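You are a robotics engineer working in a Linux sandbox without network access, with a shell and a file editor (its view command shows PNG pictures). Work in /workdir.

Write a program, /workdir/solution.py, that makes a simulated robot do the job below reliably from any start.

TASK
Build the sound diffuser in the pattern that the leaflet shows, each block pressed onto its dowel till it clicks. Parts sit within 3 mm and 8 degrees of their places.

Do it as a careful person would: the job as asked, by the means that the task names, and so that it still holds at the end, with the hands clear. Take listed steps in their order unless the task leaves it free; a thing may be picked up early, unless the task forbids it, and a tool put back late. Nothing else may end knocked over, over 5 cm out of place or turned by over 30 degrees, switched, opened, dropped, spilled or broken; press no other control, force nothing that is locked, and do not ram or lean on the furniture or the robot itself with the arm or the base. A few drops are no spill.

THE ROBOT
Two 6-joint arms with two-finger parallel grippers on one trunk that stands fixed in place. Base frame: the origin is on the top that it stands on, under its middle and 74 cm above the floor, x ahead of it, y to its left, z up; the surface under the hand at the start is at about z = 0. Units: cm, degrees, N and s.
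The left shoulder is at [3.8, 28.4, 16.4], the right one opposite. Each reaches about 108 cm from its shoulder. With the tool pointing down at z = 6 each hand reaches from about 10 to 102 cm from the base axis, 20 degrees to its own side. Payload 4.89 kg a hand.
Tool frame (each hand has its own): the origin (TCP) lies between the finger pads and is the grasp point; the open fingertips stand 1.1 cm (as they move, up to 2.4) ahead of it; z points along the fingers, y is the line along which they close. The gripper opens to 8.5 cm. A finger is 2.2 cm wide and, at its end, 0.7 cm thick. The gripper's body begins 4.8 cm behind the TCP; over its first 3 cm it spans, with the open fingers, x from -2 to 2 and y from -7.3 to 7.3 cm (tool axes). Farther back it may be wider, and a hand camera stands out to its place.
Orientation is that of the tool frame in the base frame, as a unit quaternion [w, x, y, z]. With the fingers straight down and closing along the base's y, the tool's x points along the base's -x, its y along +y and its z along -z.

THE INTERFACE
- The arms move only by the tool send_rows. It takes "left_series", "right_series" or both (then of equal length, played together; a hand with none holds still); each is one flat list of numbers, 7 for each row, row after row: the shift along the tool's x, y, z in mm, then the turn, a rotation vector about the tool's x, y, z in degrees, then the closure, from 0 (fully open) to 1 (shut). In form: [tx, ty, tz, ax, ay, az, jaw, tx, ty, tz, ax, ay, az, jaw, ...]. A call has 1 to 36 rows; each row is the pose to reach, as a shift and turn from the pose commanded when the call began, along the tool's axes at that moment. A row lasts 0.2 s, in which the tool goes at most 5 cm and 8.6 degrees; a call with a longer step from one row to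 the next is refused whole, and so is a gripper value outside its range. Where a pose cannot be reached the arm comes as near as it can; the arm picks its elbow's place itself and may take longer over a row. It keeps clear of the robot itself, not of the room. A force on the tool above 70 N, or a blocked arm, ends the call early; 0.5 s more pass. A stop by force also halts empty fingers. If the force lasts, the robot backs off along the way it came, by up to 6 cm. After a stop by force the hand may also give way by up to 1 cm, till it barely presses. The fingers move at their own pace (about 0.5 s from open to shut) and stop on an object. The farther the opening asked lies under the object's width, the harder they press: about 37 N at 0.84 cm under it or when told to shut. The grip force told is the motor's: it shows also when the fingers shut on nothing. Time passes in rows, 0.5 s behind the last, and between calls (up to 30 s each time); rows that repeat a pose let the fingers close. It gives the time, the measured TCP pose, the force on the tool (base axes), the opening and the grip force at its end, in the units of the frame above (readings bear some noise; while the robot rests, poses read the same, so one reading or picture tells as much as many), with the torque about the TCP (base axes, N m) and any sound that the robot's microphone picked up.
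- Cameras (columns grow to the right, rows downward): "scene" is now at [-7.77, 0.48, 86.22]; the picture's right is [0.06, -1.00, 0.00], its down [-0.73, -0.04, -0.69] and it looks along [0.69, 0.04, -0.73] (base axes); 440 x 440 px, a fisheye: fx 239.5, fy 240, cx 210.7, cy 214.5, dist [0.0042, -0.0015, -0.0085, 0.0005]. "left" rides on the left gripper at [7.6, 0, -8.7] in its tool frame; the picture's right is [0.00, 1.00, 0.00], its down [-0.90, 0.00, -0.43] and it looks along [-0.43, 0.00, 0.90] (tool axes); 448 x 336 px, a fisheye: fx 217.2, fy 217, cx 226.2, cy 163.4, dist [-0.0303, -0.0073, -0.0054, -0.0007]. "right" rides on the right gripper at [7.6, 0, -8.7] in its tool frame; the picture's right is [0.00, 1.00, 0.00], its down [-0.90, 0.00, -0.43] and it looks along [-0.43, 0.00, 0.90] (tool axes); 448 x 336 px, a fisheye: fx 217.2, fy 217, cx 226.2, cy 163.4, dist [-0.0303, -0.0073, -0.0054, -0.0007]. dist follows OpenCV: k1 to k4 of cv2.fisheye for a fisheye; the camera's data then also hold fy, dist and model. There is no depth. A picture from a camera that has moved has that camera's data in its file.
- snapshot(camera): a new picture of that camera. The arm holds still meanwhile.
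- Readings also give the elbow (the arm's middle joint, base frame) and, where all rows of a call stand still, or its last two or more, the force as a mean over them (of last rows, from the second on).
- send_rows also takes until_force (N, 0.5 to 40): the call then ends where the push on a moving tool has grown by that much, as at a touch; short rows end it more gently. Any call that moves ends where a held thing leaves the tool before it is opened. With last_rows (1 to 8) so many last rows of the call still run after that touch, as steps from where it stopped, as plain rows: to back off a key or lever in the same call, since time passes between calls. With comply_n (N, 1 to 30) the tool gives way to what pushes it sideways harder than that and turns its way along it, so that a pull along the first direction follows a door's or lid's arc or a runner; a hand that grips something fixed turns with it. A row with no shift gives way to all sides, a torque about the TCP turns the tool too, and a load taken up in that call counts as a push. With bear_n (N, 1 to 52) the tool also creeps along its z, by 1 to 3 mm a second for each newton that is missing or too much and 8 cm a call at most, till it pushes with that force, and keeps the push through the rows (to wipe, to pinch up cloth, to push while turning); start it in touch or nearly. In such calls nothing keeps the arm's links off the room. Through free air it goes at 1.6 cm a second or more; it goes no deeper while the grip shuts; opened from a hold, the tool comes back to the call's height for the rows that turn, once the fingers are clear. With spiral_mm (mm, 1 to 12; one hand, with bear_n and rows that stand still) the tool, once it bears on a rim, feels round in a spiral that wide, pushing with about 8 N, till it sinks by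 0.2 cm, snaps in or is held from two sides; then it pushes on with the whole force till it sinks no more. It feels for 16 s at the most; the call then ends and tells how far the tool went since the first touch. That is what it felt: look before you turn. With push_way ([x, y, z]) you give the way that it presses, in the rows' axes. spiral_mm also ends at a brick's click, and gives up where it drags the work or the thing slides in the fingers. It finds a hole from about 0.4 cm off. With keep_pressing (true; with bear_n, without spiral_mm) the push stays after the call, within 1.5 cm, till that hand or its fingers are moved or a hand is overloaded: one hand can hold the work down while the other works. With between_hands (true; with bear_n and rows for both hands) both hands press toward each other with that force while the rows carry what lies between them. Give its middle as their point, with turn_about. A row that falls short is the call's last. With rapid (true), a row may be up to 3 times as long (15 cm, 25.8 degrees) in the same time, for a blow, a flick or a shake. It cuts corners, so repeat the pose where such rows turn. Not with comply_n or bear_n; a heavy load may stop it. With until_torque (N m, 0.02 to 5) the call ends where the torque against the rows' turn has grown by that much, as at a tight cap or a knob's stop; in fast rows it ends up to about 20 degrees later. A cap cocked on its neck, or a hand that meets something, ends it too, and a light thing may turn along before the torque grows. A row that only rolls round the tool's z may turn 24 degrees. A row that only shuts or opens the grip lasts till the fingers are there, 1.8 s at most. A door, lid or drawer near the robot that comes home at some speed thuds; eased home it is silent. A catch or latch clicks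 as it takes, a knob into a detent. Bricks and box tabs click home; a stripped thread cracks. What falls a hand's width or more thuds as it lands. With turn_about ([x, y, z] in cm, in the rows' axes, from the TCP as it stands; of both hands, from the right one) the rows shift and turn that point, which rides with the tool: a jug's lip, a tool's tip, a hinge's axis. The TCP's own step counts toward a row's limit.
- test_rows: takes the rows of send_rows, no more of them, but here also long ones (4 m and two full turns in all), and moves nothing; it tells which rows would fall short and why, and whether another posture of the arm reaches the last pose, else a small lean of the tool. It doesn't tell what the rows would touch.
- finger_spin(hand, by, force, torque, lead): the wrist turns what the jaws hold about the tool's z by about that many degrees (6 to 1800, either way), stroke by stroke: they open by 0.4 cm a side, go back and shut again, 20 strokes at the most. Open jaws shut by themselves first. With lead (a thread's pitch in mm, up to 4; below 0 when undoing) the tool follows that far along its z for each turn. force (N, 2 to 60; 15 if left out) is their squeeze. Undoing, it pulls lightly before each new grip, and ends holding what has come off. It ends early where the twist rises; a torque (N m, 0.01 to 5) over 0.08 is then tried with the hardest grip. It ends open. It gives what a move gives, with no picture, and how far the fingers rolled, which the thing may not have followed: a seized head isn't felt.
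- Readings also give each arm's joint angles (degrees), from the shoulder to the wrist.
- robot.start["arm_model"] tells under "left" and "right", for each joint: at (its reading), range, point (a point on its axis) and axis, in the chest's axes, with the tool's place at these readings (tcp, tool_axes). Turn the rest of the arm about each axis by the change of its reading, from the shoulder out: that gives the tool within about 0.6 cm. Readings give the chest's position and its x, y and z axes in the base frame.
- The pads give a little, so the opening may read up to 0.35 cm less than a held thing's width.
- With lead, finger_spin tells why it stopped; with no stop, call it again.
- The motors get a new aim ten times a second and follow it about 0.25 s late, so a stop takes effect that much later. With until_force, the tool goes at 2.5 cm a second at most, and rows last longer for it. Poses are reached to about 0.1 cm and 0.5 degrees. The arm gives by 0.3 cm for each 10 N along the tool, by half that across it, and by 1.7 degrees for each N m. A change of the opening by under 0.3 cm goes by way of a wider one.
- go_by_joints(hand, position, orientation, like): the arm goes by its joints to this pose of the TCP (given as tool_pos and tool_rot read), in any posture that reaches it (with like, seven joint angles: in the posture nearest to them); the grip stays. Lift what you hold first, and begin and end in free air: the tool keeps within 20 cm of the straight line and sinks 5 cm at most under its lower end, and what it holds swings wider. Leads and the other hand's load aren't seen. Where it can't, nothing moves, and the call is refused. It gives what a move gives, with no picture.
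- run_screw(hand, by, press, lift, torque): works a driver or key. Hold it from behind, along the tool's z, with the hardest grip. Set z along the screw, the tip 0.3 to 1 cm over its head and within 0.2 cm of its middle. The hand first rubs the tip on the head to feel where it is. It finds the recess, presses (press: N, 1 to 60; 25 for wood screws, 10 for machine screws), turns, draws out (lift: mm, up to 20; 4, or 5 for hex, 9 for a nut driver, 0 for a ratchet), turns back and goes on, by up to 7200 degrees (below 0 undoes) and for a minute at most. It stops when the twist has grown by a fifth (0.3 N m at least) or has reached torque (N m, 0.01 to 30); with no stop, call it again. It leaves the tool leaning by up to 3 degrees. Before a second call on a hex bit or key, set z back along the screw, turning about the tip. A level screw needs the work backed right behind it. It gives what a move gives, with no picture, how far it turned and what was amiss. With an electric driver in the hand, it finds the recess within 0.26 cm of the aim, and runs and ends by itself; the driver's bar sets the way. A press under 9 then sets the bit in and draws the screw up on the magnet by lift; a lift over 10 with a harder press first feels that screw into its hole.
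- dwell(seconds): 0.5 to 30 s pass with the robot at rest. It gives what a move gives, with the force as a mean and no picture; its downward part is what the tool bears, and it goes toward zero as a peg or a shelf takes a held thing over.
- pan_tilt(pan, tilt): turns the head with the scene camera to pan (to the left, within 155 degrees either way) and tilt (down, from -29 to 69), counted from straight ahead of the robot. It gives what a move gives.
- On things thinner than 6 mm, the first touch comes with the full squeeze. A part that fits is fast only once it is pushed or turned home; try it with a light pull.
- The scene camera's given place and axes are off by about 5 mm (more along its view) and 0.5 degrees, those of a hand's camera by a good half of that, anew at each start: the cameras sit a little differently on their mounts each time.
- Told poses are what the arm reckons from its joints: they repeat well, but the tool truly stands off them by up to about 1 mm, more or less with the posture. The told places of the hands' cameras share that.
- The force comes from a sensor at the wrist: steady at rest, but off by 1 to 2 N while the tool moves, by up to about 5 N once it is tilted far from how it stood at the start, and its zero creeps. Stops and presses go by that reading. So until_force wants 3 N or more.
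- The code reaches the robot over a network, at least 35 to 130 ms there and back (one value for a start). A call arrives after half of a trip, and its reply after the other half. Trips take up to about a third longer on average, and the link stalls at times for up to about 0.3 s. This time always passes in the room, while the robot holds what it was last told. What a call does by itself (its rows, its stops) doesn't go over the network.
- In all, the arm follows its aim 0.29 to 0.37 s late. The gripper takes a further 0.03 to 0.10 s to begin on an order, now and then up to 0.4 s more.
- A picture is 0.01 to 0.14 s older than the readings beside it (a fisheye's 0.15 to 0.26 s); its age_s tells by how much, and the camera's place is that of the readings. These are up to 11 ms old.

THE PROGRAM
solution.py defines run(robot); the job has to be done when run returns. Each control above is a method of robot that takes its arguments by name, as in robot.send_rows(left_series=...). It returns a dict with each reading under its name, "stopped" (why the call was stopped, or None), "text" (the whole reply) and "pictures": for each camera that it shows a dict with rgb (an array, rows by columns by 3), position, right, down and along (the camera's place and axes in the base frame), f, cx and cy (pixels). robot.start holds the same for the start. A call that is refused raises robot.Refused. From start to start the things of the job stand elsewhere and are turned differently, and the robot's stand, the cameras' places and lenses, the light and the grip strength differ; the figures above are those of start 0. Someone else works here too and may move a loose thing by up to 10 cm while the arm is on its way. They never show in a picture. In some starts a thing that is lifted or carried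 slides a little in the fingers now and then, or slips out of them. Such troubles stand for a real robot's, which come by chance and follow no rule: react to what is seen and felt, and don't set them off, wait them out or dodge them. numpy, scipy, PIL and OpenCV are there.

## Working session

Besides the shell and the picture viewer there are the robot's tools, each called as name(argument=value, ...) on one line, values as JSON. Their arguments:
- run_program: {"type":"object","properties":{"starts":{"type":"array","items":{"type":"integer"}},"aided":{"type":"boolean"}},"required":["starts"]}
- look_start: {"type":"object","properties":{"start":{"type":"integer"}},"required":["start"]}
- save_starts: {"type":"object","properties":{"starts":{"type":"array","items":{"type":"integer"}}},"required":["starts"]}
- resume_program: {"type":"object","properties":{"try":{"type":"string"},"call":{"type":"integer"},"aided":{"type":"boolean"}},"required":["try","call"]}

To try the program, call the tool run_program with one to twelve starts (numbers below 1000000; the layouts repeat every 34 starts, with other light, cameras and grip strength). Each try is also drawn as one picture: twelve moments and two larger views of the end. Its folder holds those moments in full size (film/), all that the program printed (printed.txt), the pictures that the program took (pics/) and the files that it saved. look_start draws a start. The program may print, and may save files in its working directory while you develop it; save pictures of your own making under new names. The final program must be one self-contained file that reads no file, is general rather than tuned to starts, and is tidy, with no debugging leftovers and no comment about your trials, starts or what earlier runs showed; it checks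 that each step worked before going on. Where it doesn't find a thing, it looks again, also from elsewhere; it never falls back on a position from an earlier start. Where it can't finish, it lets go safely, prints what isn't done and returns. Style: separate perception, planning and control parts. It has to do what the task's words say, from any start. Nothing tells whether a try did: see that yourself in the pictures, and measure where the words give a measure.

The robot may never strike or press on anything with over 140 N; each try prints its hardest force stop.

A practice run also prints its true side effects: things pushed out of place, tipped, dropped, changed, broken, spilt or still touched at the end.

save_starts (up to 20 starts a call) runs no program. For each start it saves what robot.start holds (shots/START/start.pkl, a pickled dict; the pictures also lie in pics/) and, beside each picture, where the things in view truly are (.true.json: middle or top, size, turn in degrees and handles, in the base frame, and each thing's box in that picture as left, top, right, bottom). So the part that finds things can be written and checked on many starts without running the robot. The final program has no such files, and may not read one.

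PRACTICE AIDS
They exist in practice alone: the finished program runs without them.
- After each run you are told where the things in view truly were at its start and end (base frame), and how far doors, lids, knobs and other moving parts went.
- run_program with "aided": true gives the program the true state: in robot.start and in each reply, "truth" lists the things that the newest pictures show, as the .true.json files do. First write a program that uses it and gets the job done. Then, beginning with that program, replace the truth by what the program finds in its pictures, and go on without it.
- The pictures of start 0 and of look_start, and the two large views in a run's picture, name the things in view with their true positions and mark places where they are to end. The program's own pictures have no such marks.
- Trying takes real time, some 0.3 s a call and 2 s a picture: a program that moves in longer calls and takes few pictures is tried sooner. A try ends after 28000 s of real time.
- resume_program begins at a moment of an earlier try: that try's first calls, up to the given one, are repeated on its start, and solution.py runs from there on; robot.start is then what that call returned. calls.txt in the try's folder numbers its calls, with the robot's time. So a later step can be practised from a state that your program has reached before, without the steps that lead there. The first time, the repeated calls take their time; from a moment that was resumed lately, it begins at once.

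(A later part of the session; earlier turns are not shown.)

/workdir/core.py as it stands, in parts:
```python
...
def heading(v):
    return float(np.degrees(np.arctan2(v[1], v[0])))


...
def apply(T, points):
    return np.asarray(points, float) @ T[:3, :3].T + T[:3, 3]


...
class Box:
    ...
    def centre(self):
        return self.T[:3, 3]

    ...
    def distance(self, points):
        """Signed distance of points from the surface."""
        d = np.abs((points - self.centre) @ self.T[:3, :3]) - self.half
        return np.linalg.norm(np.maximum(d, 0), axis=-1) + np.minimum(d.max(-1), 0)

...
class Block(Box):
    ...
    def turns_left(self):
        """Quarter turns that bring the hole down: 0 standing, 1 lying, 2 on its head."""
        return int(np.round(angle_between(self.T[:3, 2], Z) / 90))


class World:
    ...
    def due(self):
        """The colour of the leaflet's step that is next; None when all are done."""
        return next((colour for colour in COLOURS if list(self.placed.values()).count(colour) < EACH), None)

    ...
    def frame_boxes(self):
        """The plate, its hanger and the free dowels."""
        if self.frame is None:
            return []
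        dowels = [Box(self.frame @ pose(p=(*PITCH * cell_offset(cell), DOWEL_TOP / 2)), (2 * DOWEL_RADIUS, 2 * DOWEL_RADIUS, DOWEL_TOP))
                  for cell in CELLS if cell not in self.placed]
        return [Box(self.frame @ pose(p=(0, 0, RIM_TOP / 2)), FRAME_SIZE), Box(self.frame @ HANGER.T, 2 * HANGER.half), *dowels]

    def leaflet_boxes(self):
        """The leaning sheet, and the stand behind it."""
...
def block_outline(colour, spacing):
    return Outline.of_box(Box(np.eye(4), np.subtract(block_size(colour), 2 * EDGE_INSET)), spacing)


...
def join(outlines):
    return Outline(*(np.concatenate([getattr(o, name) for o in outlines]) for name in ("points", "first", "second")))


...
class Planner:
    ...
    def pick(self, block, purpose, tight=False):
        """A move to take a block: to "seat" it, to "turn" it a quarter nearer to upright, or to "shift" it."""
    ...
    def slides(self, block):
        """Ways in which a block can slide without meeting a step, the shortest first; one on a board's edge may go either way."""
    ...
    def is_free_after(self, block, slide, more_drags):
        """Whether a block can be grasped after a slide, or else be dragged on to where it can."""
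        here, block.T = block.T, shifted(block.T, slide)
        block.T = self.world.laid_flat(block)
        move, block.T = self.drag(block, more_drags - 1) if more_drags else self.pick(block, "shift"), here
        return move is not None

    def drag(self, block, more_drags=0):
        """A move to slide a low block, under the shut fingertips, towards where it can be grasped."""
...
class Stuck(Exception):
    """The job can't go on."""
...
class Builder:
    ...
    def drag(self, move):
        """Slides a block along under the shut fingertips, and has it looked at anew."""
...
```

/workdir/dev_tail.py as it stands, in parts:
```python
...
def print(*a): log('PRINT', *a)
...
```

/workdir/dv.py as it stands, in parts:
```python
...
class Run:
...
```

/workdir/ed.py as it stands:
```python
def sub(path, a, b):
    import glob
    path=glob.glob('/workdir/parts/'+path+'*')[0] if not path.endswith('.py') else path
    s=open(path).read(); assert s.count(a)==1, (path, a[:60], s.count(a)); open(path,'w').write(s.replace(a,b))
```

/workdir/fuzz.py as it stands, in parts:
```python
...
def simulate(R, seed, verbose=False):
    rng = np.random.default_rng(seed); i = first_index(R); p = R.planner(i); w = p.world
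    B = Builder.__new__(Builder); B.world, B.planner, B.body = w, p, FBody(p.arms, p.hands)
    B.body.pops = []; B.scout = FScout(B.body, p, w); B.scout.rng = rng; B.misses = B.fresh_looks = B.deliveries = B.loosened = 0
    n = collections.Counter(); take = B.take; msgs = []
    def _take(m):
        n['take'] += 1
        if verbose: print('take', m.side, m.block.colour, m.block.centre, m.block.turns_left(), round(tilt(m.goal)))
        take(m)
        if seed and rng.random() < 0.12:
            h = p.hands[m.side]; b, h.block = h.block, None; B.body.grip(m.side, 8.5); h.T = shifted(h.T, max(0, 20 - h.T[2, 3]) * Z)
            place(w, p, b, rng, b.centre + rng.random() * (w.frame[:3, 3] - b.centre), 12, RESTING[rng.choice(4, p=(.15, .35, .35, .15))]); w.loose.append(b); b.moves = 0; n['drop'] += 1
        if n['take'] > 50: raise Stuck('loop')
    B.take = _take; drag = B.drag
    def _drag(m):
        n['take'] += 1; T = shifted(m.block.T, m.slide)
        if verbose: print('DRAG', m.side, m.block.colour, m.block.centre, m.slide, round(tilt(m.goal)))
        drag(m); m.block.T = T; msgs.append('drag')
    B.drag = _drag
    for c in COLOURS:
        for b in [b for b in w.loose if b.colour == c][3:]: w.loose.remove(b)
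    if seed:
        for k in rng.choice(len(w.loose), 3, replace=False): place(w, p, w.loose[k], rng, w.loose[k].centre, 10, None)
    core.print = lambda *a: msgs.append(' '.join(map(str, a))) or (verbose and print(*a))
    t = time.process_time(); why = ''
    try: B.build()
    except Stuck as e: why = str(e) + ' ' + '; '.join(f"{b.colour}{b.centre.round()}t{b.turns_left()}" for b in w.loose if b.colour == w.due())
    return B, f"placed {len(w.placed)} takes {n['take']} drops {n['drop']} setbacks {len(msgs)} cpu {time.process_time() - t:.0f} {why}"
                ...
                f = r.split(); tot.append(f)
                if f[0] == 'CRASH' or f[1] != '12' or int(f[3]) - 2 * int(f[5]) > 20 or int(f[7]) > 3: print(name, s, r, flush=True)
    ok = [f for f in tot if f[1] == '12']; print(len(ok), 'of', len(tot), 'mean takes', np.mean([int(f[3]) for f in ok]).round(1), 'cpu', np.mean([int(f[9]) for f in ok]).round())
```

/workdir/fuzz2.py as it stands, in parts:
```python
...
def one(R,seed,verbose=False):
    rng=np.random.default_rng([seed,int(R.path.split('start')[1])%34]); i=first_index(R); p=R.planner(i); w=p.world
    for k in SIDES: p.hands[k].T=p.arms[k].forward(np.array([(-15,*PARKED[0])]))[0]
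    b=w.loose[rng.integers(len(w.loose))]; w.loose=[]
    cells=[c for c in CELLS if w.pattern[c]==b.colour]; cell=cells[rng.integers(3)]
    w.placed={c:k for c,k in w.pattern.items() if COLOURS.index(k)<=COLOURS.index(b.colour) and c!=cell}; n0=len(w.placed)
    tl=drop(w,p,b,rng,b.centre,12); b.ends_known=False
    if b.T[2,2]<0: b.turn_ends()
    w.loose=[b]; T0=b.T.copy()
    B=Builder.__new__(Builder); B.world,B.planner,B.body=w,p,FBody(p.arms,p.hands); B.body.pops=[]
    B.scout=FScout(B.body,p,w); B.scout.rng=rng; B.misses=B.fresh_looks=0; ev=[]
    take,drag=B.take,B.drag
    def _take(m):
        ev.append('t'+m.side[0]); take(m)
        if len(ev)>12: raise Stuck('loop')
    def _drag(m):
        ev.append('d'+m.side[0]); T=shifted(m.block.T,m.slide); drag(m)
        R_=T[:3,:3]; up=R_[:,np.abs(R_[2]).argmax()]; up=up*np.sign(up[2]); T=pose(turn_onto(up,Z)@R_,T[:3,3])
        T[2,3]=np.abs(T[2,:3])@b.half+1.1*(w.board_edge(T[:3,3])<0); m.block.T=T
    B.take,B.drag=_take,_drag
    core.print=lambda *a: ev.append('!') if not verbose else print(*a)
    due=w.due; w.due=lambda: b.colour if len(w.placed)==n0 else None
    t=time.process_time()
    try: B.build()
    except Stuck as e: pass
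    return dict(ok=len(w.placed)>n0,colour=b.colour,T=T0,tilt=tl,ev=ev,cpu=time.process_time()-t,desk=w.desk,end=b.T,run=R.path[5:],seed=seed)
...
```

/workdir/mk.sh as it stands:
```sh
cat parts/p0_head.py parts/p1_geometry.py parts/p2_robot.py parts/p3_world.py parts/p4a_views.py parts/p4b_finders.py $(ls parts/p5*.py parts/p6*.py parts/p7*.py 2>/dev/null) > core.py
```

```bash
cd /workdir; sed -i 's/B.misses=B.fresh_looks=0/B.misses=B.fresh_looks=B.deliveries=B.loosened=0/' fuzz2.py; python3 - <<'E'
s=open('fuzz.py').read()
s=s.replace("""    core.print = lambda *a: msgs.append(' '.join(map(str, a))) or (verbose and print(*a))
""","""    def _print(*a):
        msgs.append(' '.join(map(str, a)))
        if verbose: print(*a)
        if len(msgs) > 25: raise Stuck('setback loop')
    core.print = _print
""").replace("""cpu {time.process_time() - t:.0f} {why}\"""","""cpu {time.process_time() - t:.0f} {why} {dict(collections.Counter(msgs)) if msgs else ''}\"""").replace("int(f[7]) > 3:","int(f[7]) > 1 or 'make' in f:")
open('fuzz.py','w').write(s)
E
time python3 fuzz.py 0 8 > fz8.txt 2>&1; cat fz8.txt
```

```text
Still running in the background as job /tmp/bash_jobs.1000/d61d96a7b8e3 (pid 16965).
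```

```bash
cd /workdir; for i in $(seq 1 56); do [ -f /tmp/bash_jobs.1000/d61d96a7b8e3/rc ] && break; sleep 10; done; cat fz8.txt
```

```text
038_start171 3 placed 12 takes 23 drops 2 setbacks 4 cpu 38  {'drag': 4}
041_start10 3 placed 12 takes 15 drops 1 setbacks 1 cpu 19  {"Trying again: the right arm can't make way": 1}
038_start182 7 placed 5 takes 18 drops 6 setbacks 1 cpu 54 no orange block can be found or reached orange[37.  8.  2.]t1 {'drag': 1}
041_start20 6 placed 12 takes 17 drops 1 setbacks 1 cpu 22  {"Trying again: the right arm can't make way": 1}
035_start163 5 placed 12 takes 19 drops 3 setbacks 1 cpu 17  {"Trying again: the left arm can't make way": 1}
035_start166 4 placed 12 takes 16 drops 0 setbacks 1 cpu 13  {"Trying again: the left arm can't make way": 1}
271 of 272 mean takes 17.7 cpu 14.0
```

```bash
cd /workdir; cat > t53.py <<'E'
from fuzz import *
R = Run('038_start182')
B, r = simulate(R, 7, True); print(r)
w, p = B.world, B.planner
b = [b for b in w.loose if b.colour == w.due()][0]
print(b.T, b.moves, b.ends_known, 'frame', w.frame[:3,3], heading(w.frame[:3,0]), 'dist', w.frame_boxes()[0].distance(apply(b.T, block_outline(b.colour,1.1).points)).min())
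for o in w.loose: print(o.colour, o.centre.round(1), o.turns_left(), o.moves)
print('boards', [(x.centre.round(1), round(heading(x.T[:3,0]))) for x in w.boards], 'sheet', w.sheet[:3,3])
print('shift', p.pick(b,'shift'), 'tight', p.pick(b,'shift',True) is not None, 'turn', p.pick(b,'turn',True) is not None, 'drags', p.drags)
E
timeout 550 python3 t53.py 2>&1 | tail -50 | cut -c1-250
```

```text
take left cream [13.68 10.58  1.5 ] 0 0
take right cream [ 45.71 -43.56   2.6 ] 0 0
take right cream [ 37.55 -38.95   3.35] 1 45
take right cream [ 43.5 -38.5   2.6] 0 0
take right cream [ 37.84 -32.03   3.35] 1 45
take right cream [ 44.31 -15.2    2.25] 1 15
take right cream [ 53.5  -33.5    2.25] 1 32
take right cream [ 39.92 -26.79   3.35] 1 45
take right cream [ 45.96 -15.29   2.25] 1 32
take right cream [ 43.5 -33.5   2.6] 0 0
DRAG left cream [19.19 44.19  1.5 ] [7.39 3.06 0.  ] 42
take left cream [26.58 47.25  1.5 ] 0 15
take left orange [ 18.54 -32.51   3.85] 0 15
take left orange [ 30.16 -35.2    3.85] 0 0
take right orange [25.16 34.91  3.85] 0 15
take left blue [21.89 10.68  4.47] 0 13
take right black [ 22.85 -21.22   6.35] 0 15
take right black [ 33.73 -22.74   6.35] 0 0
placed 5 takes 18 drops 6 setbacks 1 cpu 55 no orange block can be found or reached orange[37.  8.  2.]t1 {'drag': 1}
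[[-0.    0.1  -1.   37.16]
 [-0.   -1.   -0.1   8.09]
 [-1.    0.    0.    2.25]
 [ 0.    0.    0.    1.  ]] 0 True frame [36.5  -2.93  0.  ] -174.01799542995948 dist 0.3954853643269445
blue [ 33.2 -50.9   2.3] 1 0
blue [36.8 35.   5.1] 0 0
black [42.3 28.4  6.4] 0 0
orange [37.2  8.1  2.3] 1 0
blue [16.  9.  4.] 0 1
black [ 16.  -11.    5.2] 0 1
black [ 36.  -26.    6.4] 0 1
boards [(array([33.5, 27.5,  0.6]), 0), (array([ 32. , -32. ,   0.6]), 0)] sheet [51.7 -0.8  0. ]
shift None tight False turn False drags 0
```

```bash
cd /workdir; cat >> t53.py <<'E'
pickle.dump((w, p.hands), open('c182.pkl','wb'))
sl = list(p.slides(b)); print('slides', [s[:2].round(1).tolist() for s in sl])
for s in sl: print(s[:2].round(1), [p.is_free_after(b, k*s, 0) for k in (1, .7)])
print('placed', w.placed, [(x.centre.round(1), x.half) for x in w.frame_boxes()], [(x.centre.round(1), x.half) for x in w.leaflet_boxes()])
print('drag', p.drag(b), p.drag(b,1))
E
timeout 550 python3 t53.py 2>&1 | tail -22 | cut -c1-600; cat parts/p3_world*
```

```text
take left blue [21.89 10.68  4.47] 0 13
take right black [ 22.85 -21.22   6.35] 0 15
take right black [ 33.73 -22.74   6.35] 0 0
placed 5 takes 18 drops 6 setbacks 1 cpu 57 no orange block can be found or reached orange[37.  8.  2.]t1 {'drag': 1}
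[[-0.    0.1  -1.   37.16]
 [-0.   -1.   -0.1   8.09]
 [-1.    0.    0.    2.25]
 [ 0.    0.    0.    1.  ]] 0 True frame [36.5  -2.93  0.  ] -174.01799542995948 dist 0.3954853643269445
blue [ 33.2 -50.9   2.3] 1 0
blue [36.8 35.   5.1] 0 0
black [42.3 28.4  6.4] 0 0
orange [37.2  8.1  2.3] 1 0
blue [16.  9.  4.] 0 1
black [ 16.  -11.    5.2] 0 1
black [ 36.  -26.    6.4] 0 1
boards [(array([33.5, 27.5,  0.6]), 0), (array([ 32. , -32. ,   0.6]), 0)] sheet [51.7 -0.8  0. ]
shift None tight False turn False drags 0
slides [[-8.0, 0.0], [-12.0, 0.0]]
[-8.  0.] [False, False]
[-12.   0.] [True, False]
placed {(0, 2): 'cream', (1, 1): 'cream', (2, 0): 'cream', (1, 3): 'orange', (2, 2): 'orange'} [(array([36.5, -2.9,  1.2]), array([10.6 ,  8.25,  1.15])), (array([ 37.5, -12.7,   1. ]), array([2.4 , 1.55, 1.  ])), (array([44. , -6.9,  1.6]), array([0.39, 0.39, 1.6 ])), (array([39.3, -7.4,  1.6]), array([0.39, 0.39, 1.6 ])), (array([30. , -8.3,  1.6]), array([0.39, 0.39, 1.6 ])), (array([43.5, -2.2,  1.6]), array([0.39, 0.39, 1.6 ])), (array([34.2, -3.2,  1.6]), array([0.39, 0.39, 1.6 ])), (array([38.3,  2. ,  1.6]), array([0.39, 0.39, 1.6 ])), (array([29. ,  1. ,  1.6]), array([0.39, 0.39, 1.6
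drag None None
# ======================================================================================
# The things of the job
# ======================================================================================
WIDTH = 4.5
HEIGHTS = {"cream": 3.0, "orange": 5.5, "blue": 8.0, "black": 10.5}  # in the order of the leaflet's steps
COLOURS = list(HEIGHTS)
EDGE_INSET = 0.018  # a block's edges show this far inside its nominal size
EACH = 3  # blocks of each colour
CELLS = [(row, column) for row in range(3) for column in range(4)]  # row 0 lies at the hanger
PITCH, PLATE_TOP, RIM_TOP = 4.7, 2.0, 2.3
DOWEL_RADIUS, DOWEL_EDGE, DOWEL_TOP = 0.39, 2.95, 3.2  # a chamfer lies between its edge and its top
FRAME_SIZE = (21.2, 16.5, RIM_TOP)
HANGER = Box(pose(p=(0, 9.8, 1.0)), (4.8, 3.1, 2.0))  # in the frame's own axes
BOARD_SIZE = (31.0, 28.0, 1.1)
SHEET_SIZE, SHEET_SLOPE = (42.0, 31.2), 58.0
CHART_AT, CHART_PITCH = (13.0, 5.9), 2.5  # the view from above, on the sheet
DESK_WIDTH = 121.0


def block_size(colour):
    return WIDTH, WIDTH, HEIGHTS[colour]


def cell_offset(cell):
    """Place of a cell from the middle of the grid, in pitches."""
    return np.array([cell[1] - 1.5, 1.0 - cell[0]])


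def seat(cell, colour):
    """Pose of a block that sits home on its dowel, in the frame's own axes."""
    return pose(p=(*PITCH * cell_offset(cell), PLATE_TOP + HEIGHTS[colour] / 2))


class Block(Box):
    """A loose block. Once `ends_known`, its hole lies at its own -z end."""

    def __init__(self, colour, T, support=1.0, views=()):
        super().__init__(T, block_size(colour))
        self.colour, self.support, self.views = colour, support, list(views)
        self.ends_known = self.ends_sought = self.examined = False
        self.unproven = False  # doubtful, and out of reach of a closer look: kept clear of, but not counted
        self.moves = 0  # how often the robot has set it down

    def turn_ends(self):
        self.T = self.T @ pose(turn(X, 180))

    def turns_left(self):
        """Quarter turns that bring the hole down: 0 standing, 1 lying, 2 on its head."""
        return int(np.round(angle_between(self.T[:3, 2], Z) / 90))


class World:
    def __init__(self):
        self.frame = None  # pose of the middle of the dowel grid; +y points to the hanger
        self.sheet = None  # pose of the middle of the leaflet's lower edge; z is the sheet's normal
        self.desk = None  # y of the desk's right and left edges
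        self.boards, self.loose = [], []
        self.pattern, self.placed = {}, {}  # cell: colour

    def due(self):
        """The colour of the leaflet's step that is next; None when all are done."""
        return next((colour for colour in COLOURS if list(self.placed.values()).count(colour) < EACH), None)

    def free_cells(self, colour):
        return [cell for cell in CELLS if self.pattern[cell] == colour and cell not in self.placed]

    def on_desk(self, points, inset):
        right, left = self.desk or (-99, 99)
        return (points[..., 1] > right + inset) & (points[..., 1] < left + 2 - inset)

    def board_edge(self, points):
        """Level distance from the nearest board's edge; below 0 over a board."""
        far = np.full(np.shape(points)[:-1], 99.0)
        return np.min([far] + [Box(board.T, (*BOARD_SIZE[:2], 99)).distance(points) for board in self.boards], axis=0)

    def laid_flat(self, block):
        """The nearest pose in which a block rests level on the desk or a board."""
        R = block.T[:3, :3]
        upright = np.abs(R[2]).argmax()
        floor = BOARD_SIZE[2] if self.board_edge(block.centre) < 0.5 else 0.0
        return pose(turn_onto(R[:, upright] * np.sign(R[2, upright]), Z) @ R, (*block.centre[:2], floor + block.half[upright]))

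    def placed_boxes(self, frame=None):
        frame = self.frame if frame is None else frame
        return [Box(frame @ seat(cell, colour), block_size(colour)) for cell, colour in self.placed.items()]

    def frame_boxes(self):
        """The plate, its hanger and the free dowels."""
        if self.frame is None:
            return []
        dowels = [Box(self.frame @ pose(p=(*PITCH * cell_offset(cell), DOWEL_TOP / 2)), (2 * DOWEL_RADIUS, 2 * DOWEL_RADIUS, DOWEL_TOP))
                  for cell in CELLS if cell not in self.placed]
        return [Box(self.frame @ pose(p=(0, 0, RIM_TOP / 2)), FRAME_SIZE), Box(self.frame @ HANGER.T, 2 * HANGER.half), *dowels]

    def leaflet_boxes(self):
        """The leaning sheet, and the stand behind it."""
        if self.sheet is None:
            return []
        width, length = SHEET_SIZE
        upright = self.sheet @ pose(turn(X, -SHEET_SLOPE))
        return [Box(self.sheet @ pose(p=(0, length / 2, -0.5)), (width, length, 1.0)),
                Box(upright @ pose(p=(0, 12.5, 4)), (width, 15, 8)), Box(upright @ pose(p=(0, 16.5, 9)), (width, 8, 18))]

    def keep_out(self):
        """The neighbouring benches with what stands on them, and wherever the leaflet may be till it is found."""
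        right, left = self.desk or (-50, 46)
        zones = [((-20, -150, 0), (100, right, 12.5)), ((-20, -150, 0), (100, right - 5, 31)), ((2, -150, 0), (23, right - 1, 29.5)),
                 ((-20, left + 4, 0), (100, 150, 7)), ((-20, left + 8, 0), (100, 150, 28))]
        if self.sheet is None:
            zones.append(((44, -45, 0), (100, 45, 27)))
        return [Box.between(*zone) for zone in zones]

    def standing_boxes(self):
        """All but the loose blocks."""
        return self.frame_boxes() + self.placed_boxes() + self.leaflet_boxes() + self.boards + self.keep_out() + [BRACKET]

    def screens(self, but=None):
        """What may hide something from a camera."""
        return [block for block in self.loose if block is not but] + self.placed_boxes() + self.leaflet_boxes()[:1] + [BRACKET]
```

```bash
cd /workdir; python3 - <<'E'
from ed import sub
sub('p5', '''        move, block.T = self.drag(block, more_drags - 1) if more_drags else self.pick(block, "shift"), here
        return move is not None
''', '''        move, block.T = self.pick(block, "shift") or (more_drags and self.drag(block, more_drags - 1)), here
        return bool(move)
''')
E
sh mk.sh; cat > t53.py <<'E'
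from fuzz import *
R = Run('038_start182')
B, r = simulate(R, 7, True); print(r)
E
timeout 550 python3 t53.py 2>&1 | tail -16 | cut -c1-250
```

```text
take left blue [21.89 10.68  4.47] 0 13
take right black [ 22.85 -21.22   6.35] 0 15
take right black [ 33.73 -22.74   6.35] 0 0
DRAG left orange [37.16  8.09  2.25] [-12.   0.   0.] 0
take left orange [25.16  8.09  2.25] 1 0
take left orange [28.5  19.    3.35] 1 45
take left orange [28.5  19.    3.85] 0 0
take left blue [36.77 34.98  5.1 ] 0 0
take left blue [16.  9.  4.] 0 0
take right blue [ 33.17 -50.92   2.25] 1 0
take right blue [ 36.   -53.5    2.25] 1 45
take right blue [ 43.5 -51.    4. ] 0 0
take left black [42.26 28.4   6.35] 0 0
take right black [ 16.   -11.     5.25] 0 0
take right black [ 36.   -26.     6.35] 0 0
placed 12 takes 30 drops 6 setbacks 2 cpu 59  {'drag': 2}
```

```bash
cd /workdir; cat parts/p4a_views* | head -n 420
```

```text
# ======================================================================================
# Perception: pictures, colours and edges
# ======================================================================================
def soft(x, width):
    """A soft test for x > 0."""
    return 0.5 + 0.5 * np.tanh(x / (2 * width))


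def tones(rgb):
    """Log ratios green / red and blue / green, and log brightness; shade changes only the last."""
    log = np.log(rgb + 4)
    return log[..., 1] - log[..., 0], log[..., 2] - log[..., 1], np.log(rgb.mean(-1) + 4)


LOOKS = {  # how much a pixel looks like each material, from its tones relative to those of the desk
    "cream": lambda u, v, l: soft(u - 0.36 * v - 0.012 * l - 0.013, 0.008) * soft(0.19 - np.abs(v + 0.04), 0.025) * soft(l + 0.9, 0.1),
    "orange": lambda u, v, l: soft(-u - 0.35 * v - 0.36, 0.04) * soft(-v - 0.05, 0.04) * soft(-u - 0.17, 0.03),
    "blue": lambda u, v, l: soft(u - 0.23, 0.04) * soft(v - 0.33, 0.05) * soft(0.3 - l, 0.1),
    "black": lambda u, v, l: soft(v + 0.5 * u - 0.25 * l - 0.33, 0.035) * soft(0.62 - u - v, 0.05) * soft(-0.25 - l, 0.1),
    "desk": lambda u, v, l: soft(0.05 - np.abs(u - 0.3 * v), 0.01) * soft(0.14 - np.abs(v), 0.03) * soft(l + 1, 0.1),
    "board": lambda u, v, l: soft(0.3 * v - u - 0.045, 0.012) * soft(u + 0.2, 0.02) * soft(0.14 - np.abs(v), 0.03),
    "paper": lambda u, v, l: soft(u + v - 0.12, 0.03) * soft(0.45 - v, 0.03) * soft(l + 0.65, 0.12),
    "brass": lambda u, v, l: soft(u - v - 0.25, 0.05) * soft(u + 0.22, 0.04),
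}
UNLIKE_ROBOT = ("cream", "orange")


class Lens:
    """What is learnt about one camera: how it sits on its mount, and the desk's hue in its pictures."""

    def __init__(self):
        self.error = np.zeros(6)  # shift (cm) and turn (radians), in the camera's axes
        self.hue = (-0.19, -0.34)

    def learn_hue(self, views):
        if not views:
            return
        spots = grid(np.arange(8, 70, 1.5), np.arange(-50, 50, 1.5), [0])
        u, v, _ = tones(np.concatenate([view.sample(view.smooth, spots)[view.sees(spots)] for view in views]))
        wood = (u > -0.42) & (u < -0.03) & (v > -0.55) & (v < -0.15)
        desk = wood & (np.abs(u - np.percentile(u[wood], 68)) < 0.03)
        self.hue = (float(np.median(u[desk])), float(np.median(v[desk])))


FAR = 255


class View:
    """One fisheye picture, with the places where the robot itself is in the way."""

    def __init__(self, picture, lens, robot_spheres):
        self.lens = lens
        self.rgb = np.asarray(picture["rgb"], np.float32)
        self.smooth = cv2.GaussianBlur(self.rgb, (0, 0), 0.8)
        self._position = np.array(picture["position"], float)
        self._axes = np.array([picture["right"], picture["down"], picture["along"]], float)
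        self._focal = np.array([picture["f"], picture.get("fy", picture["f"])])
        self._middle = np.array([picture["cx"], picture["cy"]])
        self._dist = np.array(picture["dist"], float)
        self._mounted, self._looks = (None,), {}
        self._reach = self._clear_reach(robot_spheres)

    def _mount(self):
        error = self.lens.error
        if self._mounted[0] is not error:
            axes = Rotation.from_rotvec(error[3:]).as_matrix().T @ self._axes
            self._mounted = error, self._position + error[:3] @ self._axes, axes
        return self._mounted

    @property
    def eye(self):
        return self._mount()[1]

    @property
    def axes(self):
        return self._mount()[2]

    def project(self, points):
        q = (points - self.eye) @ self.axes.T
        radius = np.hypot(q[..., 0], q[..., 1]) + 1e-9
        angle = np.arctan2(radius, q[..., 2])
        a, k = np.minimum(angle, 1.4) ** 2, self._dist
        bent = angle * (1 + a * (k[0] + a * (k[1] + a * (k[2] + a * k[3]))))
        return q[..., :2] * (bent / radius)[..., None] * self._focal + self._middle

    def _clear_reach(self, spheres):
        """For each pixel, how far it sees before the robot is in the way: FAR if it isn't, 0 outside the lens circle."""
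        reach, lens = np.full(self.rgb.shape[:2], FAR, np.uint8), np.zeros(self.rgb.shape[:2], np.uint8)
        cv2.circle(lens, tuple(int(c) for c in self._middle), int(0.96 * self._focal[0]), 1, -1)
        lens[[0, 1, -2, -1]], lens[:, [0, 1, -2, -1]] = 0, 0
        offsets = spheres[:, :3] - self.eye
        distance = np.linalg.norm(offsets, axis=1)
        ahead = (distance > 1.3 * spheres[:, 3]) & (offsets @ self.axes[2] > 0.1 * distance)
        sizes = 1.1 * self._focal[0] * np.arcsin(spheres[ahead, 3] / distance[ahead]) + 2
        discs = np.column_stack([(distance - spheres[:, 3])[ahead], self.project(spheres[ahead, :3]), sizes]).astype(int)
        for near, column, row, size in sorted(discs.tolist(), reverse=True):
            cv2.circle(reach, (column, row), size, near, -1)
        return reach * lens

    @staticmethod
    def lookup(image, pixels, how=cv2.INTER_LINEAR):
        flat = pixels.reshape(-1, 2).astype(np.float32)
        padded = np.concatenate([flat, np.zeros((1024 - len(flat) % 1024, 2), np.float32)]).reshape(-1, 1024, 2)
        values = cv2.remap(image, padded, None, how).reshape((-1,) + image.shape[2:])
        return values[:len(flat)].reshape(pixels.shape[:-1] + image.shape[2:])

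    def sample(self, image, points):
        return self.lookup(image, self.project(points))

    def sees(self, points, screens=(), pixels=None, before_robot=False):
        """Whether each point is in sight; one with the robot behind it counts only if that is asked for."""
        reach = self.lookup(self._reach, self.project(points) if pixels is None else pixels, cv2.INTER_NEAREST)
        seen = reach > np.linalg.norm(points - self.eye, axis=-1) if before_robot else reach == FAR
        for box in screens:
            seen &= ~box.hides(self.eye, points, 0.15)
        return seen

    def relative_tones(self):
        u, v, l = tones(self.smooth)
        u, v = u - self.lens.hue[0], v - self.lens.hue[1]
        wood = (self._reach == FAR) & (u > -0.2) & (u < 0.05) & (np.abs(v) < 0.12)
        level = np.percentile((l - 3 * np.minimum(u, 0))[wood], 55) if wood.sum() > 2000 else 4.9
        return u, v, l - np.float32(level)

    def _brighter_than_around(self, blur, window):
        green = self.rgb[..., 1]
        around = cv2.medianBlur(green.astype(np.uint8), int(window) | 1)
        return np.log(cv2.GaussianBlur(green, (0, 0), blur) + 10) - np.log(around + np.float32(10))

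    def looks(self, material):
        """Picture of how much each pixel looks like a material, from 0 to 1."""
        key = material, self.lens.hue
        if key not in self._looks:
            if material == "dowel":
                likeness = np.clip(self._brighter_than_around(1.2, 15) / 0.35, 0, 1)
            else:
                likeness = LOOKS[material](*self.relative_tones())
            if material == "cream":
                glare = soft(self.smooth[..., 0] - 248, 2) * soft(self.smooth[..., 1] - 228, 4)
                window = np.clip(2.8 * WIDTH * self._focal[0] / max(self.eye[2] - 3, 1), 21, 201)
                likeness = np.maximum(likeness, glare) * (0.25 + 0.75 * soft(self._brighter_than_around(1.2, window) - 0.14, 0.03))
            self._looks[key] = likeness.astype(np.float32)
        return self._looks[key]


def agreement(views, material, points, screens=(), doubt=0.5):
    """How much points look like a material, as a mean over the views that see them; and in how many views."""
    total, count = np.zeros(points.shape[:-1]), np.zeros(points.shape[:-1])
    for view in views:
        pixels = view.project(points)
        rays = unit(points - view.eye)
        weight = view.sees(points, screens, pixels) * np.clip(-2.5 * rays[..., 2] - 0.9, 0.05, 1)
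        total += weight * view.lookup(view.looks(material), pixels)
        count += weight
    return total / (count + doubt), count


def best_views(views, point, screens, most):
    """The nearest views that show a point."""
    around = point + 1.5 * CORNERS
    seeing = [view for view in views if view.sees(around, screens).mean() > 0.4]
    return sorted(seeing, key=lambda view: np.linalg.norm(view.eye - point))[:most]


def screens_between(screens, eye, centre, radius):
    """Those of the screens that stand near the line of sight."""
    line = eye + np.linspace(0, 1, 24)[:, None] * (centre - eye)
    return [box for box in screens if box.distance(line).min() < radius]


@dataclass
class Outline:
    """Points on the edges of a rigid thing, each with the normals of the two faces that meet there."""
    points: np.ndarray
    first: np.ndarray
    second: np.ndarray

    @staticmethod
    def of_box(box, spacing, top_only=False):
        rows = []
        for along in range(2 if top_only else 3):
            a, b = (1 - along, 2) if along < 2 else (0, 1)
            n = max(2, int(round(2 * box.half[along] / spacing)))
            for s, t, share in grid([-1, 1], [1] if top_only else [-1, 1], (np.arange(n) + 0.5) / n):
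                first, second = s * np.eye(3)[a], t * np.eye(3)[b]
                rows.append(((first + second + 0.9 * (2 * share - 1) * np.eye(3)[along]) * box.half, first, second))
        points, first, second = (np.array(column) for column in zip(*rows))
        return Outline(apply(box.T, points), first @ box.T[:3, :3].T, second @ box.T[:3, :3].T)

    @staticmethod
    def of_dowel(cell):
        out = compass(12)
        return Outline((*PITCH * cell_offset(cell), DOWEL_EDGE) + DOWEL_RADIUS * out, out, np.tile(Z, (len(out), 1)))

    def sight(self, T, eye):
        """Points, lines of sight, the way across each edge, and the two face normals, for one pose or many."""
        back = np.swapaxes(T[..., :3, :3], -1, -2)
        points, first, second = self.points @ back + T[..., None, :3, 3], self.first @ back, self.second @ back
        rays = unit(points - eye)
        facing = -(rays * first).sum(-1), -(rays * second).sum(-1)
        across = unit(facing[0][..., None] * second - facing[1][..., None] * first)
        return points, across, (first, second), facing


@functools.lru_cache(maxsize=None)
def block_outline(colour, spacing):
    return Outline.of_box(Box(np.eye(4), np.subtract(block_size(colour), 2 * EDGE_INSET)), spacing)


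def counted_faces(colour, normals, facing):
    """Faces that show their colour: the pale blocks differ from the desk only where lit from above."""
    return [(f > 0) & ((n[..., 2] > 0.7) | (colour != "cream")) for n, f in zip(normals, facing)]


def silhouette_score(views, colour, poses, screens):
    """For each pose, by how much more the inside of a block's outline has its colour than the outside."""
    outline = block_outline(colour, 2.3)
    total, count = np.zeros(len(poses)), np.zeros(len(poses))
    for view in views:
        points, across, normals, facing = outline.sight(poses, view.eye)
        first, second = counted_faces(colour, normals, facing)
        which, edge = np.nonzero(first ^ second)
        points, outward = points[which, edge], across[which, edge] * np.where(first[which, edge], 0.55, -0.55)[:, None]
        near = screens_between(screens, view.eye, poses[0, :3, 3], 7)
        seen = view.sees(points, near, before_robot=colour in UNLIKE_ROBOT)
        looks = view.looks(colour)
        step = view.sample(looks, points - outward) - 0.8 * view.sample(looks, points + outward)
        total += np.bincount(which, seen * step, len(poses))
        count += np.bincount(which, seen, len(poses))
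    return total / (count + 3)


def match_edges(view, outline, T, reach, screens, colour):
    """Looks across each visible edge for the step in the picture; gives points, ways across, offsets and trust."""
    points, across, normals, facing = outline.sight(T, view.eye)
    most, least = np.maximum(*facing), np.minimum(*facing)
    rim = least < 0
    usable = (most > 0.12) & (rim | (least > 0.2))
    if colour == "dowel":
        usable &= facing[0] < 0.15
    usable[usable] = view.sees(points[usable], screens, before_robot=colour != "black")
    points, rim = points[usable], rim[usable]
    across = across[usable] * np.where(facing[0] > facing[1], 1, -1)[usable, None]
    pixel = np.linalg.norm(points - view.eye, axis=1) / 217
    if not len(points):
        return points, across, pixel, pixel, pixel
    n = int(np.ceil(2 * max(reach / pixel.mean(), 1.5))) + 4
    steps = np.arange(-n, n + 1) / 2
    pixels = view.project(points[:, None] + (steps * pixel[:, None])[..., None] * across[:, None])
    rgb = view.lookup(view.smooth, pixels)
    mean = ndimage.uniform_filter1d(rgb, 9, axis=1) + 12
    change = (rgb[:, 3:] - rgb[:, :-3]) / (mean[:, 3:] + mean[:, :-3]) * 2
    light = change.mean(-1)
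    plain = np.linalg.norm(rgb[:, 3:] - rgb[:, :-3], axis=-1)
    strength = np.sqrt(light ** 2 + 3 * ((change - light[..., None]) ** 2).sum(-1))
    middles = (steps[3:] + steps[:-3]) / 2
    merit = strength / (strength + 0.12) * np.exp(-0.5 * (middles / (0.4 * n)) ** 2)
    if colour == "dowel":
        merit *= light < 0
    elif colour in ("orange", "blue", "black"):
        looks = view.lookup(view.looks(colour), pixels)
        inner = ndimage.shift(looks, (0, 3), order=0, mode="nearest")[:, :-3]
        outer = ndimage.shift(looks, (0, -3), order=0, mode="nearest")[:, 3:]
        merit *= 0.25 + inner * np.where(rim[:, None], 1 - 0.7 * outer, outer)
    peak = np.zeros_like(plain, bool)
    peak[:, 1:-1] = (plain[:, 1:-1] >= plain[:, :-2]) & (plain[:, 1:-1] > plain[:, 2:])
    best = np.clip((merit * peak).argmax(1), 1, len(middles) - 2)
    rows = np.arange(len(points))
    before, at, after = (plain[rows, best + k] for k in (-1, 0, 1))
    fine = np.clip(0.5 * (after - before) / np.maximum(2 * at - before - after, 1e-6), -1, 1)
    offset = (middles[best] + fine / 2) * pixel
    found = (merit * peak)[rows, best] > 0
    return points, across, offset, found * soft(strength[rows, best] - 0.045, 0.012) * soft(at - 4, 1), pixel


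@dataclass
class Fit:
    T: np.ndarray
    support: float  # share of the visible edge points that lie on an edge in the pictures
    count: int


def fit_pose(views, parts, T, freedom, reaches, screens=()):
    """Moves a model till its edges lie on those in the pictures.

    parts lists (outline, colour); freedom says how far the pose may stray along (cm) and about (degrees) its own
    axes; screens is a list of boxes or gives one for a pose.
    """
    spread = np.concatenate([freedom[:3], np.radians(freedom[3:])])
    start, support, count = T, 0.0, 0
    radius = max(np.linalg.norm(outline.points, axis=1).max() for outline, _ in parts) + 1
    for reach in reaches:
        boxes = screens(T) if callable(screens) else screens
        rows = []
        for view in views:
            near = screens_between(boxes, view.eye, T[:3, 3], radius)
            for outline, colour in parts:
                points, across, offset, trust, pixel = match_edges(view, outline, T, reach, near, colour)
                levers = np.cross(points - T[:3, 3], across)
                rows.append(np.column_stack([across @ T[:3, :3], levers @ T[:3, :3], offset, trust, pixel]))
        rows = np.concatenate(rows) if rows else np.zeros((0, 1))
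        if len(rows) < 6:
            return Fit(T, 0.0, len(rows))
        J, (offset, trust, pixel) = rows[:, :-3], rows[:, -3:].T
        D = inverse(start) @ T
        strayed = np.concatenate([D[:3, 3], np.radians(rotvec(D[:3, :3]))])
        step = np.zeros(6)
        for scale in (0.6, 0.35, 0.2, 0.2):
            misfit = (offset - J @ step) / np.maximum(scale * reach, 0.6 * pixel)
            weight = trust / (1 + misfit ** 2) / (0.04 + 0.8 * pixel) ** 2
            step = np.linalg.solve(J.T @ (weight[:, None] * J) + np.diag(spread ** -2.0),
                                   J.T @ (weight * offset) - strayed / spread ** 2)
        T = T @ pose(Rotation.from_rotvec(step[3:]).as_matrix(), step[:3])
        support, count = float(np.mean(trust * (np.abs(offset - J @ step) < 0.05 + 0.7 * pixel))), len(rows)
    return Fit(T, support, count)
```

```bash
cd /workdir; sh mk.sh; cp core.py solution.py; python3 -m py_compile solution.py && wc -l solution.py && md5sum solution.py; grep -nE "open\(|pickle|truth|import os|print\(" solution.py; python3 - <<'E'
import ast, re, collections
src=open('solution.py').read(); t=ast.parse(src)
names=[n.name for n in ast.walk(t) if isinstance(n,(ast.FunctionDef,ast.ClassDef))]
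names+=[x.id for n in t.body if isinstance(n,ast.Assign) for tt in n.targets for x in ast.walk(tt) if isinstance(x,ast.Name)]
print('used once:', [n for n in set(names) if len(re.findall(r'\b'+re.escape(n)+r'\b',src))<2])
print('longest line', max(map(len,src.splitlines())))
E
rm -rf parts_042; cp -r parts parts_042
```

```text
2463 solution.py
5bb28609003d046ace98187309ede9a5  solution.py
2200:                print("Trying again:", setback)
2209:                print(f"The {hand.block.colour} block has slipped out of the {side} hand.")
2369:            print(f"The block at {cell} has popped off its catch.")
2446:                print("While clearing the hands:", trouble)
2450:            print(f"Not done: the dowels at (row, column) {bare} have no block.")
2452:            print(f"Not done: {loosened} of the blocks popped off the catch, and weren't heard to click home again.")
2454:            print("All twelve blocks have clicked home.")
2462:        print("Stopping:", reason)
used once: ['wrap', 'run']
longest line 140
```

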